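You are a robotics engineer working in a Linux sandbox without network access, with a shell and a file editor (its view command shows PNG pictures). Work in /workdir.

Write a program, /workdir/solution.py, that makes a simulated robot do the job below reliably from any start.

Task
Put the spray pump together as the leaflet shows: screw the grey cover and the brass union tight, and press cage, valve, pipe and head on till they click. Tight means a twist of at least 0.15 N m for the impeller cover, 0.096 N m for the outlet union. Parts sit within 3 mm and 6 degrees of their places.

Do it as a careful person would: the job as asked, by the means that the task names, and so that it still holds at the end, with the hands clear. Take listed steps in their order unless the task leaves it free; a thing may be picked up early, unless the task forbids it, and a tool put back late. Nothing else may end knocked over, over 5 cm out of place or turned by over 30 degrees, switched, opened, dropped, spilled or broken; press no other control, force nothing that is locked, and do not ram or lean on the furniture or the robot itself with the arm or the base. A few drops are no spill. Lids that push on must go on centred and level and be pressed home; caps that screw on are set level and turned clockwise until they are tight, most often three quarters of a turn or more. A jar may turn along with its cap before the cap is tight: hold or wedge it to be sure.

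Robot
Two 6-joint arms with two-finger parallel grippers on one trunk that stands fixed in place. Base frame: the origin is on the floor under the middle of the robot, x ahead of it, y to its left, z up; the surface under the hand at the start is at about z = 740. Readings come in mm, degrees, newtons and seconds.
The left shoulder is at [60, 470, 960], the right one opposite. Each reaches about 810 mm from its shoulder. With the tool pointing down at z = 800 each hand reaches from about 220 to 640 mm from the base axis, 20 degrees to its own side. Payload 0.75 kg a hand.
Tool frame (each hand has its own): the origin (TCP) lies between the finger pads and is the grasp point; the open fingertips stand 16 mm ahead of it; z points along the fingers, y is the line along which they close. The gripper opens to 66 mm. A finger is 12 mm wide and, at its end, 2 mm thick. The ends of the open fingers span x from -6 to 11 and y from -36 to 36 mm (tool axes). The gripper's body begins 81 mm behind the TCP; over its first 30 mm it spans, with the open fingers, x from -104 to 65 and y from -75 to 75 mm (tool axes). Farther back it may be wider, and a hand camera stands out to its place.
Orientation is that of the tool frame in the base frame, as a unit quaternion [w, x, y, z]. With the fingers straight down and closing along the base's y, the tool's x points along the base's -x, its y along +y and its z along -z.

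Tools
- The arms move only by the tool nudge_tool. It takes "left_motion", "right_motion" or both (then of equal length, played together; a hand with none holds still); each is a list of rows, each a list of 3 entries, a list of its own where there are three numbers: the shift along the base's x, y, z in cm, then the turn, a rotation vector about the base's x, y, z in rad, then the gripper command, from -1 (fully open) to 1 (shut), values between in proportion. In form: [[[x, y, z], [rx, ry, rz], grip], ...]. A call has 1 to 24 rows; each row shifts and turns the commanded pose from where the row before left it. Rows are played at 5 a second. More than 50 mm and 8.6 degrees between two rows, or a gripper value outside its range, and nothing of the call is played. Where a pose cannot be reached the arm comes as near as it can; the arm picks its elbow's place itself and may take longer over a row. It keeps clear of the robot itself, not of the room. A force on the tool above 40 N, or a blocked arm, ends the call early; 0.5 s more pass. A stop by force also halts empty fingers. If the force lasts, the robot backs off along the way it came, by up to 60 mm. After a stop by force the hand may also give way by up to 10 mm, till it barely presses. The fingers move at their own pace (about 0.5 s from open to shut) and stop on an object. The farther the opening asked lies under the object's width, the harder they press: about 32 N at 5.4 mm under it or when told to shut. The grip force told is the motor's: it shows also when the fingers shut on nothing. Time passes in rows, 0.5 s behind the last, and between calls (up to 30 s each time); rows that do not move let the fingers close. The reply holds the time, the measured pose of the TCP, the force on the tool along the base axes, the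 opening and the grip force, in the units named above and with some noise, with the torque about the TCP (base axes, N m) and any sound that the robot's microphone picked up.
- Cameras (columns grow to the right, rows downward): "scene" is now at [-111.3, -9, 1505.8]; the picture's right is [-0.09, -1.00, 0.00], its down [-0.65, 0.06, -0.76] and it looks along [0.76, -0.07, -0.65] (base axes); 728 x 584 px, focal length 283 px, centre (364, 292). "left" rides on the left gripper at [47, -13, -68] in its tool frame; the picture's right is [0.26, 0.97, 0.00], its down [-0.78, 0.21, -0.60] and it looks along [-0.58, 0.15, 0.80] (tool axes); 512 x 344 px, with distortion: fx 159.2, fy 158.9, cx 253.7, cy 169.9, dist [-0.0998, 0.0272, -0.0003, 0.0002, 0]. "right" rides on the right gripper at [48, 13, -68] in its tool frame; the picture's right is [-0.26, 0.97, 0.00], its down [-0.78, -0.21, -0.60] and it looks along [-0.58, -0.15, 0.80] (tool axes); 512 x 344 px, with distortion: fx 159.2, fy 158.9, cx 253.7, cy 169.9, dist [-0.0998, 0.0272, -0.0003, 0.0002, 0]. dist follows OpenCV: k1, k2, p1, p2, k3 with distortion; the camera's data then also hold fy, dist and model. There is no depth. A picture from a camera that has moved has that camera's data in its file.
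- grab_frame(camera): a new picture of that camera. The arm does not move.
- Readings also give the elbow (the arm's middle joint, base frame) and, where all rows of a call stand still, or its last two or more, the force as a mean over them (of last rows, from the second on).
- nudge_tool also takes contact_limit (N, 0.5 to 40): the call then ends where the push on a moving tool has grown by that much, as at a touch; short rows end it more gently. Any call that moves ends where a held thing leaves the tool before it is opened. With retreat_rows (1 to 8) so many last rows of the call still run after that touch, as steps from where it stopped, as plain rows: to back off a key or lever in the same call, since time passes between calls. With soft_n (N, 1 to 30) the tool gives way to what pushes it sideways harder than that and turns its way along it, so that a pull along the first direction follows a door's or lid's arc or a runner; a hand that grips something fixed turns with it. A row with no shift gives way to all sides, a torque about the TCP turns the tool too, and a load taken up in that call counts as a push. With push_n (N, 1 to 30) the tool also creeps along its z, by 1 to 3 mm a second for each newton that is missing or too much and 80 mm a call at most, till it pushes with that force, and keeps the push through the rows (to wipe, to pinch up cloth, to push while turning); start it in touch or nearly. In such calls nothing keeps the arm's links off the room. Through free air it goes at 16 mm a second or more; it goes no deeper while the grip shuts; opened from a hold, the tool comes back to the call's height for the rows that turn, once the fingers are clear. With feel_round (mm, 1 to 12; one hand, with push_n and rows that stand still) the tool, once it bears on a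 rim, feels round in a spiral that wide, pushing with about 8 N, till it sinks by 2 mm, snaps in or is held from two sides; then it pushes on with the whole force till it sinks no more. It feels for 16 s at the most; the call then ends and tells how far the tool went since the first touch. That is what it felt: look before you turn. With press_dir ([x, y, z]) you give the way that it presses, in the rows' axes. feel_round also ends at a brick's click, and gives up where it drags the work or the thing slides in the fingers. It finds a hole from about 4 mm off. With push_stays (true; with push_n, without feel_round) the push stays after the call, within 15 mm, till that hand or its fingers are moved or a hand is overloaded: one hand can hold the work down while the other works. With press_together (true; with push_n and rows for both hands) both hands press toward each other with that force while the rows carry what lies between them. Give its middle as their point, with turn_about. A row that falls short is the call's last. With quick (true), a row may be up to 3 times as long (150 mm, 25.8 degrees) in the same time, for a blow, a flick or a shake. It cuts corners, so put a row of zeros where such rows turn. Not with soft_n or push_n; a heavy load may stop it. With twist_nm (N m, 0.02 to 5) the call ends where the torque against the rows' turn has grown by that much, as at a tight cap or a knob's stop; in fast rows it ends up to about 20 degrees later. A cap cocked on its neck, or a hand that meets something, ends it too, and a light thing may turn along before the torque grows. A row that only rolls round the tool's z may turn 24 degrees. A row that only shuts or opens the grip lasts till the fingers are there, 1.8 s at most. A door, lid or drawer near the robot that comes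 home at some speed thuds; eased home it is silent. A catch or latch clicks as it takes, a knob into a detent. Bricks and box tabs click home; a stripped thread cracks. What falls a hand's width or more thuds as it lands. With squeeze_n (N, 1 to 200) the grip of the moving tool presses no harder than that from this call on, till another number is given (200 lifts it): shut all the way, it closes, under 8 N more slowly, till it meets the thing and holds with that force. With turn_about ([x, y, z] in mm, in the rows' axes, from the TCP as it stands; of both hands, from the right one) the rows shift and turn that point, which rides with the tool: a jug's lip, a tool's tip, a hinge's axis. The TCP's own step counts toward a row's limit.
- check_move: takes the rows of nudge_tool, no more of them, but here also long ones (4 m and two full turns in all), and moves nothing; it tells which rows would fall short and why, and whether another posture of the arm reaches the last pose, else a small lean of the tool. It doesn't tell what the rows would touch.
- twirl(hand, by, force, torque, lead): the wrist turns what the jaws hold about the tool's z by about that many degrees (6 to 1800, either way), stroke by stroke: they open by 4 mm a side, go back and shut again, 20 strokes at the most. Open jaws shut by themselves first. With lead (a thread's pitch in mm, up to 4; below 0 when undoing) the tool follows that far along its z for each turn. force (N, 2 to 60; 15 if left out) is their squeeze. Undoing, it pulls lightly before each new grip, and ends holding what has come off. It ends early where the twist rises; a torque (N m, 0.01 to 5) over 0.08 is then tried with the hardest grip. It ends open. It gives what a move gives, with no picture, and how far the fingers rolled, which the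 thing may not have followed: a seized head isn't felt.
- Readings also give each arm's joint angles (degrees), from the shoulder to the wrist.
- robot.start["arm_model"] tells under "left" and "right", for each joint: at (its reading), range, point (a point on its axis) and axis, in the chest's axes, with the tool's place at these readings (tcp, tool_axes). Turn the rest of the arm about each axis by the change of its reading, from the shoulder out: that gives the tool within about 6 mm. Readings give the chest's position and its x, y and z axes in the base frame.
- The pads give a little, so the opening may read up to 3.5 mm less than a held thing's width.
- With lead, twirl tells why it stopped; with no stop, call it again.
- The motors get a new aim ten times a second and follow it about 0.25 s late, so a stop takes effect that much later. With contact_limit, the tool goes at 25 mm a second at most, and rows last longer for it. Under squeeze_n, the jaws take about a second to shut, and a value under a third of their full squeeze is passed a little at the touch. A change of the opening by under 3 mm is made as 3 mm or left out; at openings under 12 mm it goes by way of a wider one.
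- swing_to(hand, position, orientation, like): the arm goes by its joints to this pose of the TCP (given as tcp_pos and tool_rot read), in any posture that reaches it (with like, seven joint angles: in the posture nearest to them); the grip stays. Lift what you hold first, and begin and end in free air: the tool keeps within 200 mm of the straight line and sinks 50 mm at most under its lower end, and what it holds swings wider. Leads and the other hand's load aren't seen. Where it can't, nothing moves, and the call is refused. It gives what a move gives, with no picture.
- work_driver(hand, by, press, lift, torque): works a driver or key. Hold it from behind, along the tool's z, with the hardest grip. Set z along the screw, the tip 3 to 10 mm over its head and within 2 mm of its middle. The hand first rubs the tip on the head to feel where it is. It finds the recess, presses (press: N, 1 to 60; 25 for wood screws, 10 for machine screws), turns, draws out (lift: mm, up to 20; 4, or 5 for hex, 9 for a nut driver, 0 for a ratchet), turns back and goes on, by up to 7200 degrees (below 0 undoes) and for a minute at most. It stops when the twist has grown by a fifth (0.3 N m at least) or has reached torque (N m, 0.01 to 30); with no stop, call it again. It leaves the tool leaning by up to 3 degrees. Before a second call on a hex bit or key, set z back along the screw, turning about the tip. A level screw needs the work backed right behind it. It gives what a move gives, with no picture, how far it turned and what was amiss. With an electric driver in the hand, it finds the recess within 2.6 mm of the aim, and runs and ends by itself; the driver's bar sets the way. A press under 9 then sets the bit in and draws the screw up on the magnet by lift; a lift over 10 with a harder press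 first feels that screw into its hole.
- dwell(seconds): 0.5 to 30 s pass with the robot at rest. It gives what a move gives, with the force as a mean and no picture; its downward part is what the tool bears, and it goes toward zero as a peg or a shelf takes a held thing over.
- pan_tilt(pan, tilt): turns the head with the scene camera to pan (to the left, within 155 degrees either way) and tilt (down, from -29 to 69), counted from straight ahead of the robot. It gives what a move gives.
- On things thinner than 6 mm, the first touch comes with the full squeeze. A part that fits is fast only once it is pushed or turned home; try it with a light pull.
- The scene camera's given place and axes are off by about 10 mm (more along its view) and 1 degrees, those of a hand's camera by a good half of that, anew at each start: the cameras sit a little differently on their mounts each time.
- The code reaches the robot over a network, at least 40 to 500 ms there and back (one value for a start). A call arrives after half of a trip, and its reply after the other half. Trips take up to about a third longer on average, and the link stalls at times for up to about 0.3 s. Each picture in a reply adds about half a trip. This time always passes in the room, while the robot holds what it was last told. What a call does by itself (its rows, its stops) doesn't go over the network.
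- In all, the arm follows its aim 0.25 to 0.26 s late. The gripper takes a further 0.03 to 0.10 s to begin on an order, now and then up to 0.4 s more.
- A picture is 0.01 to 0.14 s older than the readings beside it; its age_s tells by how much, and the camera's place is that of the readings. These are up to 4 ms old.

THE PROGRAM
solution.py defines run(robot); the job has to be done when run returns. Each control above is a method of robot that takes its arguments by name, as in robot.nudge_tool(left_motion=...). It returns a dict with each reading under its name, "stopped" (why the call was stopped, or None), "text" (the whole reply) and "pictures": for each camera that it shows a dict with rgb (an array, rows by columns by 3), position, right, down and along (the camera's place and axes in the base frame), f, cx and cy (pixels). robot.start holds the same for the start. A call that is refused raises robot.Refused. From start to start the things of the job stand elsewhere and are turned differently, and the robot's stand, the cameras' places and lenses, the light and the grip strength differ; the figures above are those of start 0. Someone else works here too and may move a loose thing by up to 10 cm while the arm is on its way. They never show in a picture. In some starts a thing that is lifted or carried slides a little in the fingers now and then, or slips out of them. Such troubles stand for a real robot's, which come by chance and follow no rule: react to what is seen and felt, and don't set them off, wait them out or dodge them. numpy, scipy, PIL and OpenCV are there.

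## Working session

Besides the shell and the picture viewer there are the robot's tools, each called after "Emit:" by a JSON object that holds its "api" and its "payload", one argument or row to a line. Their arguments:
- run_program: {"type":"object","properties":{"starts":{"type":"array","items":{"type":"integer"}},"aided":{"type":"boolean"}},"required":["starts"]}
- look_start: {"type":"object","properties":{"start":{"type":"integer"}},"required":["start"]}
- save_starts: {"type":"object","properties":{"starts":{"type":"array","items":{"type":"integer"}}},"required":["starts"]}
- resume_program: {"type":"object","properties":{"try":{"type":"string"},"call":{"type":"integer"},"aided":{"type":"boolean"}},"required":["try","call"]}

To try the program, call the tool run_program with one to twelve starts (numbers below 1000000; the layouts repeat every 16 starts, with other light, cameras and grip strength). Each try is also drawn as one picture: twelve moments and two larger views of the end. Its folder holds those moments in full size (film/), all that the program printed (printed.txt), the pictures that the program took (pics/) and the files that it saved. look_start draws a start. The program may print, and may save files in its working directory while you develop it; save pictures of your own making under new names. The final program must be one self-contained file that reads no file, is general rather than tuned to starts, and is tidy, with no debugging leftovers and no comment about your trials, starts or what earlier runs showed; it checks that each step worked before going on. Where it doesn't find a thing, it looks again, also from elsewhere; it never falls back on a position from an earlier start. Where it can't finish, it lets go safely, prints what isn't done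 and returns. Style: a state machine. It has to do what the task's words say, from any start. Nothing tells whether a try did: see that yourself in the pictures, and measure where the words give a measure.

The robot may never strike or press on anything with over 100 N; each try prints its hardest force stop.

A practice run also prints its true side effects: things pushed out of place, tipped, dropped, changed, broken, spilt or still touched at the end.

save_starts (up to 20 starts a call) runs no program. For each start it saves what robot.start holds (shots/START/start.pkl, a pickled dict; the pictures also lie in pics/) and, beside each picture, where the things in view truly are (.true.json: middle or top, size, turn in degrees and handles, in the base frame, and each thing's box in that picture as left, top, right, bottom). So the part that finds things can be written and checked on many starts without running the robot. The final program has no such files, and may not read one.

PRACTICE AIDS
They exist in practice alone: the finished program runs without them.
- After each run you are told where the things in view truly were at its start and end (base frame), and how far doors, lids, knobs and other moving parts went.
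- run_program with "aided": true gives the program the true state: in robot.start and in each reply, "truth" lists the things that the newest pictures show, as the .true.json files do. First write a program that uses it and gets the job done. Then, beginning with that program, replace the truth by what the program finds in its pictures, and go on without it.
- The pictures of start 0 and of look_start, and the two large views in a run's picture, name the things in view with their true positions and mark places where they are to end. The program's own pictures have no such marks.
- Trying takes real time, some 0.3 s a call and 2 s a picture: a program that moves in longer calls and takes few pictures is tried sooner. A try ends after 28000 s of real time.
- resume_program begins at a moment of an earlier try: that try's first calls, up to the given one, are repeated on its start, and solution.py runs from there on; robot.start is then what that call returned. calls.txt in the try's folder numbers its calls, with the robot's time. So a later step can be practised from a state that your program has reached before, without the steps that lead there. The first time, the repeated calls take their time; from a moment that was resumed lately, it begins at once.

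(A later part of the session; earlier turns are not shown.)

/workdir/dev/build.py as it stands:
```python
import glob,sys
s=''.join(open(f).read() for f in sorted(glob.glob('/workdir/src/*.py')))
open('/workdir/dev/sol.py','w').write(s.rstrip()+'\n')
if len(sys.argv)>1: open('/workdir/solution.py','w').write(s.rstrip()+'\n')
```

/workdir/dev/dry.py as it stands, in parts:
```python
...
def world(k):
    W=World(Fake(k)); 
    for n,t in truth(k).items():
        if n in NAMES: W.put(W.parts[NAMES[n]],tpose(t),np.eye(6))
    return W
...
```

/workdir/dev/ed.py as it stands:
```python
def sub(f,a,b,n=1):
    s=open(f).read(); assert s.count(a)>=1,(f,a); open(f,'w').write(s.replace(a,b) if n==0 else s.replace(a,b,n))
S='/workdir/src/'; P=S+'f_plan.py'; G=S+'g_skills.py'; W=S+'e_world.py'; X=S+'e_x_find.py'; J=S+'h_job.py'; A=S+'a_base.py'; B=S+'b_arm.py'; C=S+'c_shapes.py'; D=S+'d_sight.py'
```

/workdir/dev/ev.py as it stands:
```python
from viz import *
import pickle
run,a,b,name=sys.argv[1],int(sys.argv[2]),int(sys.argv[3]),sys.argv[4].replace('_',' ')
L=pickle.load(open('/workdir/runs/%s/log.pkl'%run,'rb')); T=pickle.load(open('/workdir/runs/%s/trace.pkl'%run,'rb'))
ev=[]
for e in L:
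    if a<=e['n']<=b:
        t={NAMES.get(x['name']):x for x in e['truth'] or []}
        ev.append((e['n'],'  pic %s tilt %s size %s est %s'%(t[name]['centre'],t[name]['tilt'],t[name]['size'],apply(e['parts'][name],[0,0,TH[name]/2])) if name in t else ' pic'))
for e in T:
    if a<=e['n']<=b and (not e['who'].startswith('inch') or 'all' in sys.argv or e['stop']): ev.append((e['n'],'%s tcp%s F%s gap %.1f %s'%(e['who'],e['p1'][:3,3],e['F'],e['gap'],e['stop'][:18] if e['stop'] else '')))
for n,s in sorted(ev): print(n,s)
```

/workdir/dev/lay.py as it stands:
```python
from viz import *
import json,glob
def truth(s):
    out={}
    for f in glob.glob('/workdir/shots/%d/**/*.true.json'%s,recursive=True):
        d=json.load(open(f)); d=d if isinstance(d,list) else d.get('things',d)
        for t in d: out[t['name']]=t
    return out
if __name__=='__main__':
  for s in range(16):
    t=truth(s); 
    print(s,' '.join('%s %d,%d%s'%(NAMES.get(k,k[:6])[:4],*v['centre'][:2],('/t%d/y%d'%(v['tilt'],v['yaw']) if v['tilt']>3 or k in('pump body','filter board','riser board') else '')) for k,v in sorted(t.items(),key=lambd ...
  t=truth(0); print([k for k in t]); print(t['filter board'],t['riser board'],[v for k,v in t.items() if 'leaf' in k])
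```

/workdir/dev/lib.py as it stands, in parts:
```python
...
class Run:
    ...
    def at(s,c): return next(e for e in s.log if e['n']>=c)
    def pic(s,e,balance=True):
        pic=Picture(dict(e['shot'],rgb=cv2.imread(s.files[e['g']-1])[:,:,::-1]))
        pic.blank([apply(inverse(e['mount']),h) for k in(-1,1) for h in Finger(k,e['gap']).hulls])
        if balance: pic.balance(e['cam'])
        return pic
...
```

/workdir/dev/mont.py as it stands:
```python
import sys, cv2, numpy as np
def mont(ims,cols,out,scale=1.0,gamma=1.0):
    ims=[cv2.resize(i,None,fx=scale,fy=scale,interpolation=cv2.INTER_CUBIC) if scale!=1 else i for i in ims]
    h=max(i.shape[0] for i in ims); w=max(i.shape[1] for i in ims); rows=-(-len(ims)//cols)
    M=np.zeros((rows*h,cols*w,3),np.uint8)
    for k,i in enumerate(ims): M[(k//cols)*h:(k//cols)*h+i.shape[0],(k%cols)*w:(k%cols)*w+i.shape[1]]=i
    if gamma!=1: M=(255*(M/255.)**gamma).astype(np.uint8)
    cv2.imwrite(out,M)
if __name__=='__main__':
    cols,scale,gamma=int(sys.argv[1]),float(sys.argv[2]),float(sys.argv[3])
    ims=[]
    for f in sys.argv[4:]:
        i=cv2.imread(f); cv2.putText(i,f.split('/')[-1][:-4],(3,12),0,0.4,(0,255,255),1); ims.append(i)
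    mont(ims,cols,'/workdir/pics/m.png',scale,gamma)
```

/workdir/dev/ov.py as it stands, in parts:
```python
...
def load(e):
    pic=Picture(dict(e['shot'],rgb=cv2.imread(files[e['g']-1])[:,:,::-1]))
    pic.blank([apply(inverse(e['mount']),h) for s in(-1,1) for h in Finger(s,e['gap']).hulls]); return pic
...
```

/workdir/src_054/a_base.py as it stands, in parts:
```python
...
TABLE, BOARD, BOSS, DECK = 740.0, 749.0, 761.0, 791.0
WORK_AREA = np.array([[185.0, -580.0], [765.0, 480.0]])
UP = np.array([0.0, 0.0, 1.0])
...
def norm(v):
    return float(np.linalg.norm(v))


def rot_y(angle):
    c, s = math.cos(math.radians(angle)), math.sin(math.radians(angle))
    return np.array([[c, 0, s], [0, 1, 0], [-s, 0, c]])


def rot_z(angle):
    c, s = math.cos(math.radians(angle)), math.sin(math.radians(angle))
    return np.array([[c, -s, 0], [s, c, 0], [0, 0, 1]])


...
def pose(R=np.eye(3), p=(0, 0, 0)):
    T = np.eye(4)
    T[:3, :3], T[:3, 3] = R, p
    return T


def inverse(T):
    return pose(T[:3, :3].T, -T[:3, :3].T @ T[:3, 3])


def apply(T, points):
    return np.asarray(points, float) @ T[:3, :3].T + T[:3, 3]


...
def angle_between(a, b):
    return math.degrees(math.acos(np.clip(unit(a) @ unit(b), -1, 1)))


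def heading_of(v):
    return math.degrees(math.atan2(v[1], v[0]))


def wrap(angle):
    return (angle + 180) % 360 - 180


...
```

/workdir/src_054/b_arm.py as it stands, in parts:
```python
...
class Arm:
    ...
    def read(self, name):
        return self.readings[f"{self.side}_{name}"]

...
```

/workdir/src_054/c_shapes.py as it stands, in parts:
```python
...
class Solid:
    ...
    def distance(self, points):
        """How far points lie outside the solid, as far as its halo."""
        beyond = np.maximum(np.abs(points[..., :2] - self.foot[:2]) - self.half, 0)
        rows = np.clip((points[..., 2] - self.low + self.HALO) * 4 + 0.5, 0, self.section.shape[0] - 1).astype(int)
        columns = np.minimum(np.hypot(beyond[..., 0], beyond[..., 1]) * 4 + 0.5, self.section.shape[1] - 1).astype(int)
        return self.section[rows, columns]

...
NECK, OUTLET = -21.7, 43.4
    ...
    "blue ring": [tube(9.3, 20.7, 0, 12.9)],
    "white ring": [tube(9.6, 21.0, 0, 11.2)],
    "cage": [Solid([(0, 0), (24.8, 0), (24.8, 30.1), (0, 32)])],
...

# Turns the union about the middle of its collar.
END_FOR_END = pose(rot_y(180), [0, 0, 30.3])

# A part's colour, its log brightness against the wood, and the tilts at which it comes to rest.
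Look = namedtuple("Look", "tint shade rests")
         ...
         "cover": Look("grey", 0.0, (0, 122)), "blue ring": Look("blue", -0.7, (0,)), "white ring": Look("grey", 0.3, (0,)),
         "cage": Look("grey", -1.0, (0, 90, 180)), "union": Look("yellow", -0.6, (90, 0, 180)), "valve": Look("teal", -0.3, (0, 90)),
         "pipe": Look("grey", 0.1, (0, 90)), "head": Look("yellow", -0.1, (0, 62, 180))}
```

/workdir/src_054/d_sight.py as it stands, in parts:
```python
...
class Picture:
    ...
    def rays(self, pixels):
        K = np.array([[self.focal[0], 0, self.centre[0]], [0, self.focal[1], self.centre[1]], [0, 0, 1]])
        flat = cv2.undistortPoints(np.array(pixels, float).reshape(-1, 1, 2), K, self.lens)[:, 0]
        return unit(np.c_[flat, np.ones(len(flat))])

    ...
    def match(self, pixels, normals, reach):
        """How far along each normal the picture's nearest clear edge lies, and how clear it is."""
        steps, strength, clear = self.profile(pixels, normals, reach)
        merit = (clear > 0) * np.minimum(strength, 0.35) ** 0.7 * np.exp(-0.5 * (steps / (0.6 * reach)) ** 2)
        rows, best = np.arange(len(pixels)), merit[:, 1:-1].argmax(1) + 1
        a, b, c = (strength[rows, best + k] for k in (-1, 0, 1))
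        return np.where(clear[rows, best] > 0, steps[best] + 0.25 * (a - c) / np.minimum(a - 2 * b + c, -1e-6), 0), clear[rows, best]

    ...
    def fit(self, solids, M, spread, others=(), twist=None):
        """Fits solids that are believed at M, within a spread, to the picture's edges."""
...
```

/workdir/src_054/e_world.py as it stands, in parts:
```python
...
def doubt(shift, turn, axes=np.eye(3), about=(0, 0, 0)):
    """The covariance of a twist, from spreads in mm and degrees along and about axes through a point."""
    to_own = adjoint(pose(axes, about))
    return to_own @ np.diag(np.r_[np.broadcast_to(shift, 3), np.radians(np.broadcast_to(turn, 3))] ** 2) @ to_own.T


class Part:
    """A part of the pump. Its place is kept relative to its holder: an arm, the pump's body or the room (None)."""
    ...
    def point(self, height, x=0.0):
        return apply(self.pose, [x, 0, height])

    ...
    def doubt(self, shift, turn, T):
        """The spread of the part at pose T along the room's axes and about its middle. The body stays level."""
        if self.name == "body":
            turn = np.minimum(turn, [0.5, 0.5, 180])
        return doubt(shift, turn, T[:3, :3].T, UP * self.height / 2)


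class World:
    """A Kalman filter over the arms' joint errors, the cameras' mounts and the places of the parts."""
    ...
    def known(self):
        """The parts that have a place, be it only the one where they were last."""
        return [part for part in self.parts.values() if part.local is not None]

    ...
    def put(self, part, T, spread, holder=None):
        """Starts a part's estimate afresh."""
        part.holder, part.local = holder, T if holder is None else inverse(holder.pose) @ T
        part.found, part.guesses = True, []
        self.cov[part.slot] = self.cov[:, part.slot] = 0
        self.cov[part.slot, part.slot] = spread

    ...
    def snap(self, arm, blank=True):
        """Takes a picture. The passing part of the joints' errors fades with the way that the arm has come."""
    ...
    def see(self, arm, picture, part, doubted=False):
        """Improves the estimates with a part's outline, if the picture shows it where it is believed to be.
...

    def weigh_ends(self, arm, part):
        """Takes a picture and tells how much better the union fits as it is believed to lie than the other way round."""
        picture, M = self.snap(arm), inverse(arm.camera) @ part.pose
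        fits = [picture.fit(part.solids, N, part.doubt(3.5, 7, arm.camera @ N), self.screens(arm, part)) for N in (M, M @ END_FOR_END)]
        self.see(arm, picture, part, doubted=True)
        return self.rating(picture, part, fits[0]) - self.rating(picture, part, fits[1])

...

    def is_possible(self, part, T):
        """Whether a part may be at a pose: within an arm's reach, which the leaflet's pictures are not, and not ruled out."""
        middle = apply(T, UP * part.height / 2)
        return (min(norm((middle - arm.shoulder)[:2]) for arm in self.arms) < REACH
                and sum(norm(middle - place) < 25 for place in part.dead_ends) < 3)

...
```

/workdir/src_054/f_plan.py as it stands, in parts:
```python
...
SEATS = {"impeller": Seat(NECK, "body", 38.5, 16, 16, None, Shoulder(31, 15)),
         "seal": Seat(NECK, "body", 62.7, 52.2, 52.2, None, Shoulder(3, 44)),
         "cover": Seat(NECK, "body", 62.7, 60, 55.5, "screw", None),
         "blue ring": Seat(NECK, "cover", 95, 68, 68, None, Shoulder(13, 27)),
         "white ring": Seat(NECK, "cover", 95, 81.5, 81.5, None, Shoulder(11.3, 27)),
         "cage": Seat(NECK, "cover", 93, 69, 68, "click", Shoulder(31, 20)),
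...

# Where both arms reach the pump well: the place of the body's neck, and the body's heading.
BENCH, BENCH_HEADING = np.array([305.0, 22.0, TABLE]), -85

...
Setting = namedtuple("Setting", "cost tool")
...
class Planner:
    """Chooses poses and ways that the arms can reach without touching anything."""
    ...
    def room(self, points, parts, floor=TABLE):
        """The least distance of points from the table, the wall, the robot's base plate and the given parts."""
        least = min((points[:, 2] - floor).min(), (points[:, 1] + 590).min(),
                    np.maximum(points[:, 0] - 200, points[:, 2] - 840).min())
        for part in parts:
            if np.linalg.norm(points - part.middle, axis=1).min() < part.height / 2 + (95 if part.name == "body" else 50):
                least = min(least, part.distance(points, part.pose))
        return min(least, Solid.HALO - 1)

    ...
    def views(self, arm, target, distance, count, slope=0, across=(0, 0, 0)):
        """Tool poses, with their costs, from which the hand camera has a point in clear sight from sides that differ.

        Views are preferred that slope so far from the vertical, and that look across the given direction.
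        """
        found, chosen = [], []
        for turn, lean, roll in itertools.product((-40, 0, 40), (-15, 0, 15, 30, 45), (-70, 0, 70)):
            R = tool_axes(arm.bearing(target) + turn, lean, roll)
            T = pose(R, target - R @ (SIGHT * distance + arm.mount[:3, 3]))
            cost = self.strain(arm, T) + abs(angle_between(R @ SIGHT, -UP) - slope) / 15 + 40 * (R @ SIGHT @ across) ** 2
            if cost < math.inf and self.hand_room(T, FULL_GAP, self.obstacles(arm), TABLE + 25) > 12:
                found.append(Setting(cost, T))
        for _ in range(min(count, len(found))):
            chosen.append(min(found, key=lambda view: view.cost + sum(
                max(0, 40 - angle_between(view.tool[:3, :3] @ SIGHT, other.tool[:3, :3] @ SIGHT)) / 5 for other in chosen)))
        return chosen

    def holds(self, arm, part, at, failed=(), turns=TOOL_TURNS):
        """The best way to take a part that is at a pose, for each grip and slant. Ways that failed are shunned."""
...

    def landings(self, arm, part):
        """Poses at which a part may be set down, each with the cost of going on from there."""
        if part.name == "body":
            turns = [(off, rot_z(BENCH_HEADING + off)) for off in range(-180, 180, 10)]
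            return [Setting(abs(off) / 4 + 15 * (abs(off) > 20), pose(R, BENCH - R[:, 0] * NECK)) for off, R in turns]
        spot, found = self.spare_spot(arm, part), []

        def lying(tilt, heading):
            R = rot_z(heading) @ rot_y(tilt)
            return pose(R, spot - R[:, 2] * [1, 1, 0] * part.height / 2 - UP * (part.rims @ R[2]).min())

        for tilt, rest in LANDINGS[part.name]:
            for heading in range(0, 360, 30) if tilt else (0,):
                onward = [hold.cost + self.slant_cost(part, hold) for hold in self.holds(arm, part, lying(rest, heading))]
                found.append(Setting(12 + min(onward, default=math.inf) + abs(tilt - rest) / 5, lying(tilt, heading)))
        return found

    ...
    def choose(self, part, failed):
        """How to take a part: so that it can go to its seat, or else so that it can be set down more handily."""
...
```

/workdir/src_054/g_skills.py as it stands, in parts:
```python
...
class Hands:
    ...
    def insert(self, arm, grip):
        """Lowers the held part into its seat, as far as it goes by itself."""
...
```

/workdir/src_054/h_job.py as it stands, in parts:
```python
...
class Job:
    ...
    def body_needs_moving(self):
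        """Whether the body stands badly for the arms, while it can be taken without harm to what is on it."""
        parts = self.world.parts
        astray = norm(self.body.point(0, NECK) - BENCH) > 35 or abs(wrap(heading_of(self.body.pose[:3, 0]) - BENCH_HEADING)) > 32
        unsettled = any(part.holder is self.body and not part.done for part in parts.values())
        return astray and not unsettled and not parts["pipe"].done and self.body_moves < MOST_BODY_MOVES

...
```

```bash
cd /workdir; python3 dev/ov.py 056_start78 union 35 595 598 637 642 835 837 plain; python3 -c "
from PIL import Image; print(Image.open('pics/m.png').size)"
```

```text
(1400, 1050)
```

View /workdir/pics/m.png

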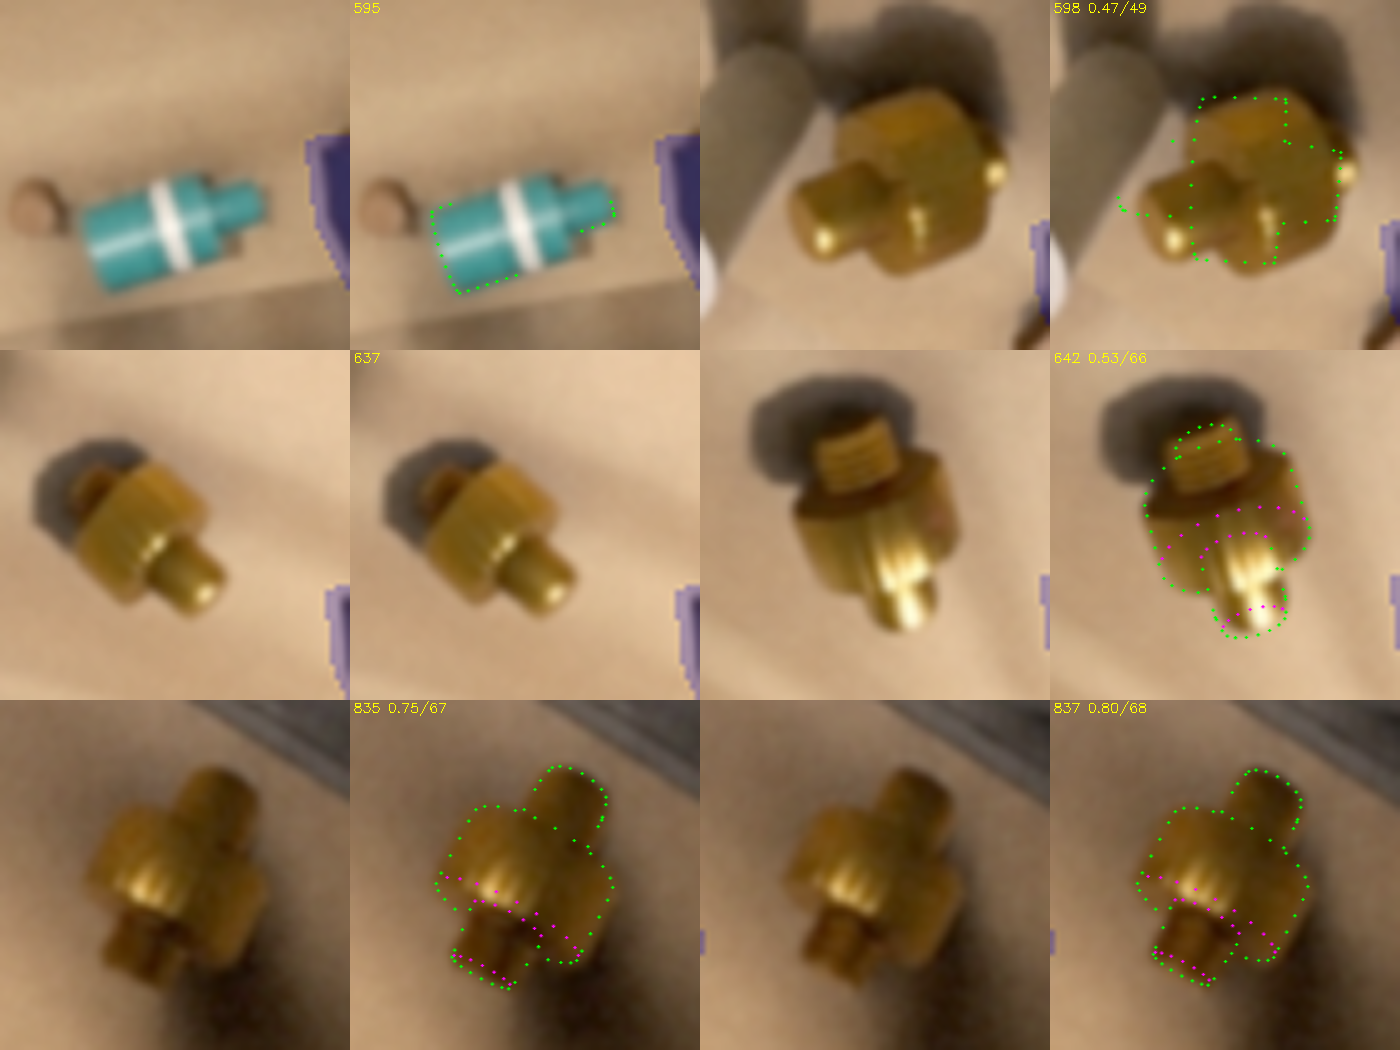

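```bash
cd /workdir/dev; python3 ev.py 056_start74 581 603 valve all | cut -c1-150; sed -n 1,60p ../src/c_shapes.py | grep -n "def hand_points" ; sed -n '/^class Finger/,/^NECK/p' ../src/c_shapes.py
```

```text
581 follow<move tcp[ 514.1 -176.2  807.9] F[-4.7 -2.   0. ] gap 40.6 
582   pic [494.0, -331.0, 760.0] tilt 90 size [22.0, 21.0, 40.0] est [ 495.7 -333.   757.5]
583 follow<move tcp[ 512.4 -172.3  783. ] F[-2.8 -2.2  1.2] gap 40.6 
584   pic [494.0, -331.0, 760.0] tilt 90 size [22.0, 21.0, 40.0] est [ 495.8 -333.3  757.5]
585 inch<steer tcp[ 511.9 -173.6  780.4] F[-4.6 -3.   1.9] gap 40.6 
586   pic [494.0, -331.0, 760.0] tilt 90 size [22.0, 21.0, 40.0] est [ 495.8 -333.2  757.5]
587 inch<approach tcp[ 512.6 -173.   776.8] F[-1.9 -2.3  0.7] gap 40.6 
588 inch<approach tcp[ 512.8 -174.2  776.7] F[-2.2 -1.6  1.1] gap 40.6 
589 inch<approach tcp[ 513.9 -173.8  773.2] F[-0.8  0.2  0.4] gap 40.6 
590 inch<approach tcp[ 510.3 -177.   770.5] F[-4.2 -3.7  1.4] gap 40.6 
591 inch<approach tcp[ 512.7 -175.3  770.7] F[-3.7 -2.   1. ] gap 40.6 
592 inch<approach tcp[ 513.9 -173.1  768.7] F[-1.1 -1.6  1.6] gap 40.6 
593 inch<approach tcp[ 511.5 -174.4  768. ] F[-1.5 -1.1  1.2] gap 40.6 
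594 inch<approach tcp[ 511.9 -174.4  765.1] F[-1.3 -1.4  3.6] gap 40.8 
595 inch<approach tcp[ 512.  -174.3  765. ] F[-3.4 -3.   4.9] gap 40.8 
596 inch<approach tcp[ 512.2 -174.1  764.9] F[-6.1 -4.4  7.6] gap 40.8 
597   pic [494.0, -331.0, 760.0] tilt 90 size [22.0, 21.0, 40.0] est [ 495.9 -333.2  757.5]
598 press<f tcp[ 510.3 -175.5  765.1] F[1.6 1.9 0.7] gap 40.3 
599 inch<steer tcp[ 510.4 -175.8  765. ] F[0.7 0.7 5.4] gap 40.6 
600 inch<steer tcp[ 510.5 -175.7  765. ] F[-3.2 -2.3  5.7] gap 40.8 
601 inch<steer tcp[ 511.5 -175.1  764.8] F[-2.1 -0.2  9.4] gap 41.3 
602   pic [208.0, -272.0, 751.0] tilt 90 size [22.0, 21.0, 40.0] est [ 495.9 -333.3  757.4]
603 press<f tcp[ 511.5 -174.9  765. ] F[ 0.4 -0.1 -1.7] gap 40.6 
class Finger:
    """The straight edges and the hull of one finger, in the tool's frame."""

    EDGES = np.array([[(-1.6, 0.09, 16.41), (-26.79, 7.11, -53.28), (-1, -1, 0)],
                      [(7.69, 1.91, 17.66), (17.79, 23.22, -31.63), (1, 1, 0)],
                      [(7.92, 0.19, 16.77), (-1.6, 0.09, 16.41), (0, -1, 1)]])
    BLADE = np.array([(7.9, 0.1, 16.8), (-1.6, 0.1, 16.4), (7.7, 1.9, 17.7), (-1.8, 1.9, 17.3), (17.8, 23.2, -31.6),
                      (15.6, 7.0, -35.1), (-26.8, 7.1, -53.3), (-19.0, 23.2, -31.6), (-26.8, 27.0, -53.3)])
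    ROOT = np.array([(x, y, z) for y in (7.5, 29.0) for x, z in ((16, -33), (25, -42), (25, -56), (18, -71), (-22, -71), (-27, -53))])

    def __init__(self, side, gap):
        self.mirror, self.shift = np.array([1, side, 1]), np.array([0, side * gap / 2, 0])
        self.hulls = [hull * self.mirror + self.shift for hull in (self.BLADE, self.ROOT)]
        self.sharp = True

    def edges(self, eye):
        found = []
        for (start, end, outward), count in zip(self.EDGES * self.mirror, (24, 24, 4)):
            along = np.linspace(0.06, 0.94, count)[:, None]
            found.append((self.shift + start + along * (end - start), unit(end - start) + 0 * along, outward + 0 * along, np.ones(count)))
        return [np.concatenate(column) for column in zip(*found)]


@functools.lru_cache(maxsize=64)
def hand_points(gap):
    """Points all over the hand's surface, in the tool's frame: first those of the fingers, then those of its body."""
    ribs = [(0, 5), (1, 6), (2, 4), (3, 7), (4, 8)]
    along = np.linspace(0, 1, 10)[:, None] ** 1.5
    blade = np.concatenate([Finger.BLADE[a] * (1 - along) + Finger.BLADE[b] * along for a, b in ribs] + [Finger.ROOT])
    fingers = np.concatenate([(blade + [0, gap / 2, 0]) * [1, side, 1] for side in (-1, 1)])
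    boxes = [((30, 65), (-34, 34), (-90, -62)), ((-104, -30), (-32, 32), (-125, -85)), ((-30, 30), (-75, 75), (-110, -80))]
    grids = [np.meshgrid(np.linspace(*x, 4), np.linspace(*y, 6), z) for x, y, z in boxes]
    return fingers, np.concatenate([np.stack(grid, -1).reshape(-1, 3) for grid in grids])


NECK, OUTLET = -21.7, 43.4
```

```bash
cd /workdir; cat dev/lib.py | head -50; python3 - <<'E'
import pickle,sys,glob
sys.path.insert(0,'dev')
from viz import *
from PIL import Image
L=pickle.load(open('runs/056_start74/log.pkl','rb'))
es=[e for e in L if 828<=e['n']<=846]
for e in es: print(e['n'],e['g'],e['side'],e['cam'][:3,3].round(),e['cam'][:3,2].round(2))
print(sorted(glob.glob('runs/056_start74/pics/*'))[-3:])
E
```

```text
from viz import *
import pickle,glob,json
class Run:
    def __init__(s,run):
        s.d=d='/workdir/runs/'+run; s.log=pickle.load(open(d+'/log.pkl','rb'))
        s.files=sorted([f for f in glob.glob(d+'/pics/*.png') if not f.split('/')[-1].startswith('000_')],key=lambda f:int(f.split('/')[-1].split('_')[0]))
        if len(s.files)==s.log[-1]['g']+1: s.files=s.files[1:]
    def at(s,c): return next(e for e in s.log if e['n']>=c)
    def pic(s,e,balance=True):
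        pic=Picture(dict(e['shot'],rgb=cv2.imread(s.files[e['g']-1])[:,:,::-1]))
        pic.blank([apply(inverse(e['mount']),h) for k in(-1,1) for h in Finger(k,e['gap']).hulls])
        if balance: pic.balance(e['cam'])
        return pic
def boxat(pic,p,half):
    u=pic.pixels(p); x0=int(np.clip(u[0]-half,0,max(0,512-2*half))); y0=int(np.clip(u[1]-half,0,max(0,344-2*half))); return (x0,y0,min(512,x0+2*half),min(344,y0+2*half))
829 197 right [ 390. -136.  972.] [ 0.5  0.3 -0.8]
831 198 right [ 426. -263.  912.] [ 0.2  0.9 -0.4]
833 199 right [ 245. -275.  987.] [ 0.3  0.1 -0.9]
835 200 right [ 165. -359.  950.] [ 0.6  0.5 -0.6]
837 201 right [ 460. -156.  940.] [ 0.7  0.3 -0.7]
839 202 right [428. -11. 931.] [ 0.4 -0.6 -0.7]
841 203 right [ 242. -451.  986.] [ 0.4 -0.1 -0.9]
843 204 right [ 280. -383.  970.] [-0.1 -0.6 -0.8]
845 205 right [ 505. -186.  908.] [ 0.8  0.3 -0.4]
['runs/056_start74/pics/958_left.png', 'runs/056_start74/pics/960_left.json', 'runs/056_start74/pics/960_left.png']
```

```bash
cd /workdir/dev; python3 - <<'E'
from lib import *
R=Run('056_start74')
ims=[cv2.imread(R.files[R.at(c)['g']-1]) for c in (833,835)]
import glob
ims2=[cv2.imread(f) for f in sorted(glob.glob('../runs/056_start74/film/*'))[-2:]]
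print([i.shape for i in ims2], sorted(glob.glob('../runs/056_start74/film/*'))[-2:])
top=np.hstack(ims); b=np.hstack([cv2.resize(i,(512,int(512*i.shape[0]/i.shape[1]))) for i in ims2][-1:]*2)
cv2.imwrite('../pics/m.png',cv2.resize(np.vstack([top,b]),None,fx=1.3,fy=1.3))
E
```

```text
[(400, 640, 3), (400, 640, 3)] ['../runs/056_start74/film/10_1226s.png', '../runs/056_start74/film/11_1383s.png']
```

View /workdir/pics/m.png

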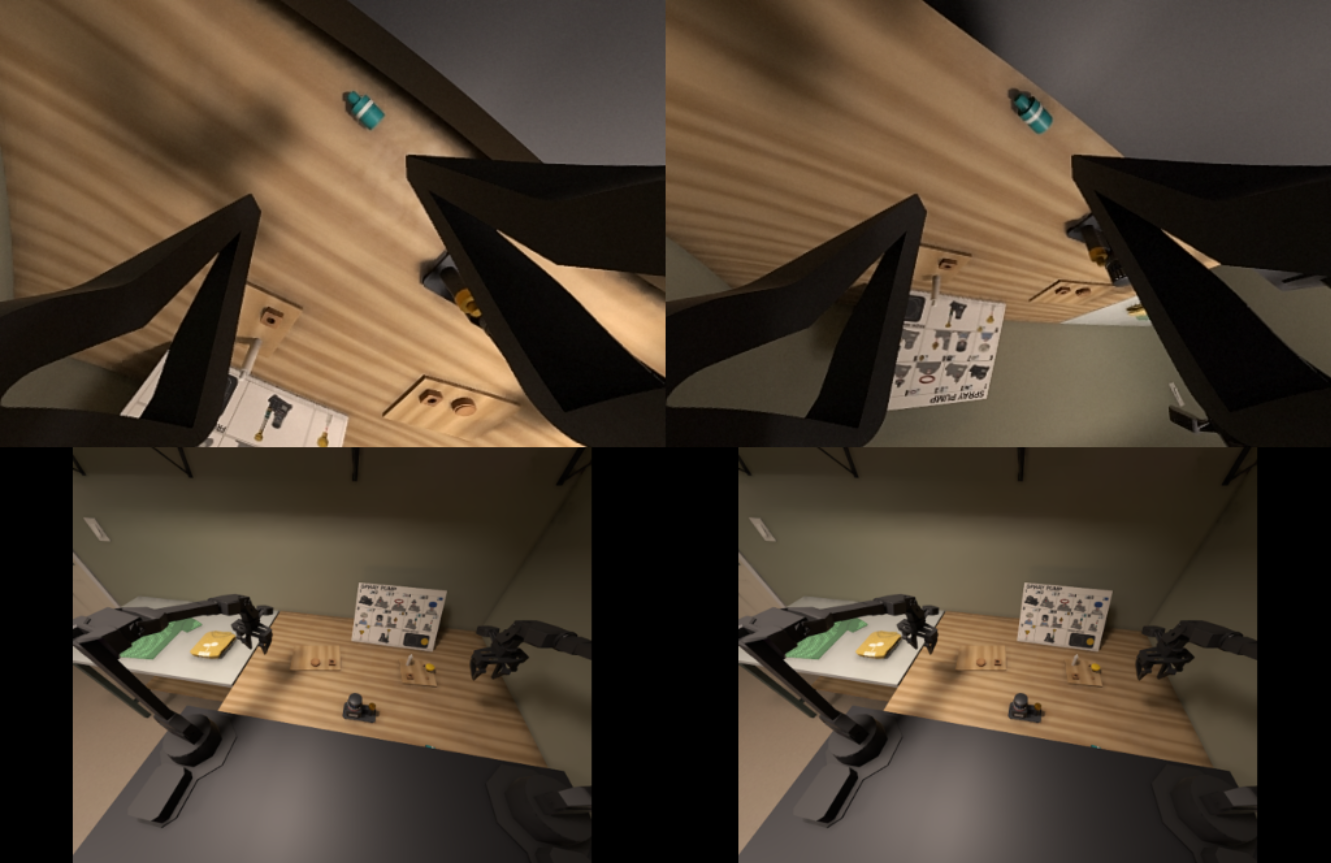

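```bash
cd /workdir/dev; python3 - <<'E'
from lib import *
R=Run('056_start74')
# plate's top front edge and the table's edge, pixel picks from the montage (scale 1.3)
picks={833:dict(plate=[(340,0),(545,160)],table=[(285,0),(480,155)]),835:dict(plate=[(925-665,0),(1125-665,155)])}
for c,d in picks.items():
    e=R.at(c); pic=R.pic(e,False); C=e['cam']
    for k,pts in d.items():
        for p in pts:
            r=C[:3,:3]@pic.rays(np.array(p)/1.3)[0]; o=C[:3,3]
            print(c,k,[ (o+r*(z-o[2])/r[2]).round()[:2].tolist() for z in (740,780,800,820,840)])
E
cat dry.py | head -40; cat stress.py | head -40
```

```text
833 plate [[141.0, -345.0], [158.0, -334.0], [166.0, -328.0], [175.0, -322.0], [183.0, -316.0]]
833 plate [[135.0, -62.0], [153.0, -97.0], [162.0, -114.0], [171.0, -131.0], [180.0, -148.0]]
833 table [[167.0, -391.0], [180.0, -372.0], [186.0, -363.0], [193.0, -353.0], [199.0, -344.0]]
833 table [[174.0, -131.0], [186.0, -154.0], [192.0, -166.0], [197.0, -178.0], [203.0, -189.0]]
835 plate [[189.0, -384.0], [184.0, -380.0], [182.0, -377.0], [180.0, -375.0], [177.0, -373.0]]
835 plate [[189.0, -127.0], [184.0, -171.0], [182.0, -193.0], [179.0, -216.0], [177.0, -238.0]]
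from lay import *
import pickle,time
class Fake:
    def __init__(s,k): s.start=pickle.load(open('/workdir/shots/%d/start.pkl'%k,'rb'))
def world(k):
    W=World(Fake(k)); 
    for n,t in truth(k).items():
        if n in NAMES: W.put(W.parts[NAMES[n]],tpose(t),np.eye(6))
    return W
if __name__=='__main__':
  for k in eval(sys.argv[1]):
    W=world(k); P=Planner(W); out=[]; t0=time.time()
    for n in ['body',*SEATS]:
        p=W.parts[n]; s=n[:4]
        for it in range(3):
            try: h=P.choose(p,[])
            except Trouble: s+=' NOWAY'; break
            s+=' %s%d/%.0f'%(h.arm.side[0].upper(),h.slant,h.cost)
            if h.direct: break
            W.hand_over(p,None); a=h.arm; loc=inverse(h.tool)@p.pose; q0=p.local; p.holder,p.local=a,loc; land=P.laying(a,p,h.grip.width)@loc; p.holder=None
            tilt=angle_between(land[:3,2],UP); p.local=land
            if n=='body':
                off=wrap(heading_of(land[:3,0])+90); s+='>%d'%off
                if abs(off)<=20.1: break
            else:
                s+='>t%.0f,h%.0f'%(tilt,heading_of(land[:3,2]))
                rest=dict(LANDINGS[n])[round(tilt)]; R=rot_z(heading_of(land[:3,2]))@rot_y(rest); p.local=pose(R,[*land[:2,3],740-(p.rims@R[2]).min()])
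        if n!='body': W.put(p,W.body.pose@pose(p=[SEATS[n].x,0,SEATS[n].home]),np.eye(6),W.body)
        out.append(s)
    print(k,'%.0fs'%(time.time()-t0),' | '.join(out),flush=True)
from dry import *
rng=np.random.default_rng(int(sys.argv[1])); W=world(1); P=Planner(W)
W.put(W.body,pose(rot_z(-85),BENCH-rot_z(-85)[:,0]*NECK),np.eye(6))
for n in SEATS: W.parts[n].local=None
TT={'seal':[0,0,11,24],'blue ring':[0,20,20],'cover':[0,15,122],'cage':[0,15,90,180],'union':[90,121],'valve':[0,90],'pipe':[0,90],'head':[0,62,180],'impeller':[0,74]}
for n in sys.argv[3:]:
    n=n.replace('_',' '); p=W.parts[n]; bad=[]; costs=[]
    for k in range(int(sys.argv[2])):
        t=rng.choice(TT[n]); h=rng.uniform(0,360); x,y=rng.uniform(560,700),rng.uniform(-120,160); R=rot_z(h)@rot_y(t)
        W.put(p,pose(R,[x,y,(749 if t in(0,180,24) else 740)-(p.rims@R[2]).min()]),np.eye(6))
        try: costs.append(P.choose(p,[]).cost)
        except Trouble: bad.append((round(x),round(y),int(t),round(h)))
    p.local=None; print(n,'median cost %.0f max %.0f'%(np.median(costs),max(costs)),'noway',len(bad),bad,flush=True)
```

```bash
cd /workdir/dev; grep -n "WORK_AREA\|BENCH" ../src/*.py | cut -c1-150; python3 - <<'E'
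from ed import *
sub(A,"WORK_AREA = np.array([[185.0, -580.0]","WORK_AREA = np.array([[172.0, -580.0]")
sub(P,"np.maximum(points[:, 0] - 200, points[:, 2] - 840).min())","np.maximum(points[:, 0] - 186, points[:, 2] - 835).min())")
sub(P,"""        found, chosen = [], []
        for turn, lean, roll in itertools.product((-40, 0, 40), (-15, 0, 15, 30, 45), (-70, 0, 70)):
            R = tool_axes""","""        found, chosen = [], []
        usual = list(itertools.product((-40, 0, 40), (-15, 0, 15, 30, 45), (-70, 0, 70)))
        awkward = list(itertools.product((-80, -40, 0, 40, 80), (-45, -30, -15, 0, 15), (-150, -110, 0, 110, 150)))
        for index, (turn, lean, roll) in enumerate(usual + awkward):
            if index == len(usual) and len(found) >= 2 * count:
                break
            R = tool_axes""")
sub(P,"""# Where both arms reach the pump well: the place of the body's neck, and the body's heading.
BENCH, BENCH_HEADING = np.array([305.0, 22.0, TABLE]), -85""","""# Places for the body's neck, first the one where both arms reach the pump well, and the body's heading there.
BENCHES, BENCH_HEADING = [np.array([x, y, TABLE]) for x, y in ((305, 22), (310, -75), (310, 110), (385, -60), (385, 100))], -85""")
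sub(P,"""    def landings(self, arm, part):
""","""    def bench(self):
        \"\"\"Where the body's neck belongs: clear of loose parts, and well away from one that could not be taken beside it.\"\"\"
        body = self.world.body
        loose = [part for part in self.world.known() if part.found and part.holder is None and part is not body]

        def cost(spot):
            middle, is_new = spot + rot_z(BENCH_HEADING)[:, 0] * -NECK, norm(spot - body.point(0, NECK)) > 35
            ranges = [150 if any(norm(part.middle - place) < 25 for place in part.dead_ends) else 90 * is_new for part in loose]
            return norm(spot - BENCHES[0]) + 4 * sum(max(0, far - norm((part.middle - middle)[:2])) for part, far in zip(loose, ranges))

        return min(BENCHES, key=cost)

    def landings(self, arm, part):
""")
sub(P,"""            turns = [(off, rot_z(BENCH_HEADING + off)) for off in range(-180, 180, 10)]
            return [Setting(abs(off) / 4 + 15 * (abs(off) > 20), pose(R, BENCH - R[:, 0] * NECK)) for off, R in turns]""",
"""            bench, turns = self.bench(), [(off, rot_z(BENCH_HEADING + off)) for off in range(-180, 180, 10)]
            return [Setting(abs(off) / 4 + 15 * (abs(off) > 20), pose(R, bench - R[:, 0] * NECK)) for off, R in turns]""")
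sub(J,"""        parts = self.world.parts
        astray = norm(self.body.point(0, NECK) - BENCH) > 35 or abs(wrap(heading_of(self.body.pose[:3, 0]) - BENCH_HEADING)) > 32
""","""        parts, turn = self.world.parts, wrap(heading_of(self.body.pose[:3, 0]) - BENCH_HEADING)
        astray = norm(self.body.point(0, NECK) - self.plan.bench()) > 35 or abs(turn) > 32
""")
sub(C,'"union": Look("yellow", -0.6, (90, 0, 180))','"union": Look("yellow", -0.6, (90, 51, 122, 0, 180))')
E
cd ..; python3 dev/build.py; cd dev; sed -i 's/BENCH-/BENCHES[0]-/' stress.py; cat > stress2.py <<'E'
"parts anywhere: views / holds. args: seed n xlo xhi ylo yhi parts"
from dry import *
rng=np.random.default_rng(int(sys.argv[1])); W=world(1); P=Planner(W); x0,x1,y0,y1=map(float,sys.argv[3:7])
def bodyat(b):
    R=rot_z(-85); W.body.local=pose(R,b-R[:,0]*NECK)
TT={'seal':[0,0,11],'blue ring':[0],'white ring':[0],'cover':[0,122],'cage':[0,90,180],'union':[90,90,51,122],'valve':[0,90,90],'pipe':[90],'head':[0,62,180],'impeller':[74]}
for n in sys.argv[7:]:
    n=n.replace('_',' '); p=W.parts[n]; bad=[]; costs=[]; nov=[]; saved=0; bodyat(BENCHES[0])
    for k,m in enumerate(SEATS):
        q=W.parts[m]; q.local=None; q.done=False; q.holder=None
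        if k<list(SEATS).index(n): W.put(q,W.body.pose@pose(p=[SEATS[m].x,0,SEATS[m].home]),np.eye(6),W.body); q.done=True
    for k in range(int(sys.argv[2])):
        bodyat(BENCHES[0]); p.dead_ends=[]
        while 1:
            t=rng.choice(TT[n]); h=rng.uniform(0,360); x,y=rng.uniform(x0,x1),rng.uniform(y0,y1); R=rot_z(h)@rot_y(t)
            T=pose(R,[x,y,740-(p.rims@R[2]).min()]); T[:2,3]-=R[:2,2]*p.height/2
            if W.body.distance(apply(T,p.rims),W.body.pose)>0.5: break
        W.put(p,T,np.eye(6))
        if max(len(P.views(a,p.middle,165,3)) for a in W.arms)<2: nov.append((round(x),round(y)))
        try: costs.append(P.choose(p,[]).cost)
        except Trouble:
            b=P.bench()
            try:
                if n!='head' and norm(b-BENCHES[0])>1: P.choose(W.body,[]); bodyat(b)
                P.choose(p,[]); saved+=1
            except Trouble: bad.append((round(x),round(y),int(t),round(h),b[:2].tolist()))
    print(n,'median cost %.0f max %.0f'%(np.median(costs),max(costs)),'saved',saved,'noway',len(bad),bad,'noview',nov,flush=True)
E
(timeout 570 python3 stress2.py 1 12 185 230 -450 100 valve union > /tmp/s1.txt 2>&1 &  timeout 570 python3 stress2.py 2 12 235 370 -110 90 union valve > /tmp/s2.txt 2>&1; wait); cat /tmp/s1.txt /tmp/s2.txt
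```

```text
../src/a_base.py:16:WORK_AREA = np.array([[185.0, -580.0], [765.0, 480.0]])
../src/d_sight.py:71:        inside = ((spots > WORK_AREA[0]) & (spots < WORK_AREA[1])).all(-1).astype(np.uint8)
../src/f_plan.py:47:BENCH, BENCH_HEADING = np.array([305.0, 22.0, TABLE]), -85
../src/f_plan.py:239:            turns = [(off, rot_z(BENCH_HEADING + off)) for off in range(-180, 180, 10)]
../src/f_plan.py:240:            return [Setting(abs(off) / 4 + 15 * (abs(off) > 20), pose(R, BENCH - R[:, 0] * NECK)) for off, R in turns]
../src/h_job.py:104:        astray = norm(self.body.point(0, NECK) - BENCH) > 35 or abs(wrap(heading_of(self.body.pose[:3, 0]) - BENCH_HEADING)) > 32
valve median cost 9 max 20 saved 3 noway 3 [(191, 72, 90, 342, [305.0, 22.0]), (186, -36, 0, 198, [310.0, 110.0]), (191, -228, 0, 163, [305.0, 22.0])] noview []
union median cost 32 max 42 saved 0 noway 4 [(194, -405, 122, 289, [305.0, 22.0]), (185, -95, 122, 99, [305.0, 22.0]), (198, -332, 90, 301, [305.0, 22.0]), (186, -80, 90, 212, [305.0, 22.0])] noview []
union median cost 34 max 50 saved 0 noway 0 [] noview []
valve median cost 17 max 46 saved 1 noway 0 [] noview []
```

```bash
cd /workdir/dev; python3 - <<'E'
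from ed import *
sub(C,"""# Turns the union about the middle of its collar.
END_FOR_END = pose(rot_y(180), [0, 0, 30.3])
""","""# The middle of the union's collar, and a turn about it.
COLLAR = pose(p=[0, 0, 15.15])
END_FOR_END = COLLAR @ pose(rot_y(180)) @ inverse(COLLAR)
""")
s=open(W).read()
a=s.index("    def weigh_ends(self"); b=s.index("    def is_possible")
s=s[:a]+'''    def weigh(self, arm, part, poses):
        """Takes a picture and rates how well it shows a part about each of these poses."""
        picture, to_camera, screens = self.snap(arm), inverse(arm.camera), self.screens(arm, part)
        fits = [picture.fit(part.solids, to_camera @ T, part.doubt(3.5, 7, T), screens) for T in poses]
        self.see(arm, picture, part, doubted=True)
        return np.array([self.rating(picture, part, fit) for fit in fits])

    def rethink(self, part, T):
        self.put(part, T, part.doubt(6, 8, T), part.holder)

'''+s[b:]
open(W,'w').write(s)
E
cat > t_vote.py <<'E'
from lib import *
import re,time
part=Part('union',None)
def rating(pic,fit): return World.rating(None,pic,part,fit)
def cands(T):
    c=(T@COLLAR)[:3,3]
    turns=[rot_z(h)@rot_y(t) for t in part.rests for h in (range(0,360,20) if 0<t<180 else [0])]
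    return [T,T@END_FOR_END]+[pose(R,c)@inverse(COLLAR) for R in turns]
for run in sys.argv[1:]:
    R=Run(run); txt=open(R.d+'/log.txt').read().split('\n'); groups=[]; prev=False
    for l in txt:
        m=re.match(r'\[(\d+)\]   ends',l)
        if m:
            if not prev: groups.append([])
            groups[-1].append(int(m[1]))
        if 'TURN' not in l and 'jump' not in l: prev=bool(m)
    for g in groups[:3]:
        es=[R.at(c) for c in g]; T=es[0]['parts']['union']; C=cands(T); S=[]; t0=time.time()
        for e in es:
            pic=R.pic(e); S.append([rating(pic,pic.fit(part.solids,inverse(e['cam'])@U,part.doubt(3.5,7,U))) for U in C])
        S=np.array(S); m=S.mean(0); b=m.argmax(); far=[k for k in range(len(C)) if angle_between(C[k][:3,2],C[b][:3,2])>40]; r=max(far,key=lambda k:m[k])
        t=[t for t in es[0]['truth'] if t['name']=='outlet union'][0]
        f=lambda U:'%3.0f/%4.0f'%(angle_between(U[:3,2],UP),heading_of(U[:3,2]))
        print(run[-2:],g[0],len(g),'true %3d/%4d'%(t['tilt'],wrap(t['yaw']-90)),'est',f(T),'%.2f'%m[0],'first',S[0,:2].round(2),'best',f(C[b]),'%.2f'%m[b],'rival',f(C[r]),'%.2f'%m[r],'%.1fs'%(time.time()-t0),flush=True)
E
cd ..; python3 dev/build.py; cd dev; python3 t_vote.py 056_start78 056_start45 056_start63 056_start64 056_start65 056_start67 056_start70 056_start74 056_start77 056_start79 056_start82 056_start84
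```

```text
78 556 2 true  90/ -85 est  94/ -86 1.26 first [1.3 1.1] best  90/ -80 1.28 rival  90/ 100 1.08 4.1s
78 598 3 true  50/-174 est  88/  31 0.93 first [0.9 0.9] best  51/  40 1.21 rival 122/-140 1.05 6.0s
78 639 3 true  51/-114 est 177/ 156 0.81 first [0.7 0.9] best  51/  80 1.11 rival 122/ -60 1.01 6.1s
45 561 1 true  90/  65 est  87/  65 1.34 first [1.3 1.1] best  90/  60 1.37 rival  51/  80 1.09 1.9s
45 595 2 true  90/  90 est  91/  90 1.27 first [1.2 1. ] best  90/ 100 1.32 rival  90/-100 1.05 4.0s
63 532 2 true  90/  75 est  88/  76 1.27 first [1.2 1.1] best  90/  60 1.29 rival  92/-104 1.00 3.9s
63 581 2 true  90/ -60 est  87/ -61 1.31 first [1.4 1.2] best  90/ -60 1.33 rival  93/ 119 1.12 4.0s
64 555 1 true  80/  34 est  81/  33 1.33 first [1.3 1. ] best  90/  40 1.34 rival 122/-140 1.13 1.9s
64 590 2 true  90/  89 est  92/  87 1.25 first [1.2 1. ] best  90/ 100 1.28 rival  90/ -80 1.03 3.6s
65 649 1 true 100/  82 est 102/  75 1.41 first [1.4 1. ] best 102/  75 1.41 rival  90/-100 1.12 2.1s
65 691 2 true  90/  91 est  93/  89 1.30 first [1.3 1. ] best  90/ 100 1.32 rival  87/ -91 1.04 4.1s
67 664 2 true  90/  72 est  88/  73 1.27 first [1.3 1.1] best  90/  60 1.28 rival  92/-107 0.99 4.0s
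67 703 2 true  90/  91 est  92/  90 1.25 first [1.2 1. ] best  90/ 100 1.28 rival  90/ -80 1.05 3.8s
70 538 1 true  90/ -93 est  93/ -91 1.40 first [1.4 1. ] best  93/ -91 1.40 rival 122/  80 1.10 1.9s
74 577 2 true  90/ -20 est  87/ -19 1.17 first [1.2 1. ] best  90/ -20 1.17 rival 122/ 160 1.09 3.6s
74 626 2 true  90/  90 est  93/  88 1.33 first [1.3 0.9] best  93/  88 1.33 rival  90/-100 1.06 3.9s
77 576 1 true  90/  65 est  89/  65 1.30 first [1.3 1. ] best  90/  60 1.32 rival  51/  80 1.00 2.0s
77 616 2 true  90/  90 est  94/  87 1.20 first [1.2 1. ] best  90/  80 1.24 rival  90/-100 0.99 3.9s
79 523 2 true  90/  75 est  89/  76 1.22 first [1.2 0.9] best  89/  76 1.22 rival  91/-104 0.97 3.9s
79 571 2 true  90/ 149 est  90/ 147 1.15 first [1.2 1.1] best  90/ 140 1.15 rival  90/ -33 0.97 3.7s
82 596 2 true  90/ 112 est  92/ 114 1.23 first [1.2 1.1] best  92/ 114 1.23 rival  90/ -60 1.04 3.6s
84 633 1 true  90/  -2 est  92/  -2 1.39 first [1.4 1.1] best  90/ -20 1.39 rival 122/ 180 1.13 1.9s
84 670 2 true  90/ -29 est  92/ -27 1.24 first [1.2 1. ] best  90/ -20 1.27 rival  90/ 160 1.05 3.8s
```

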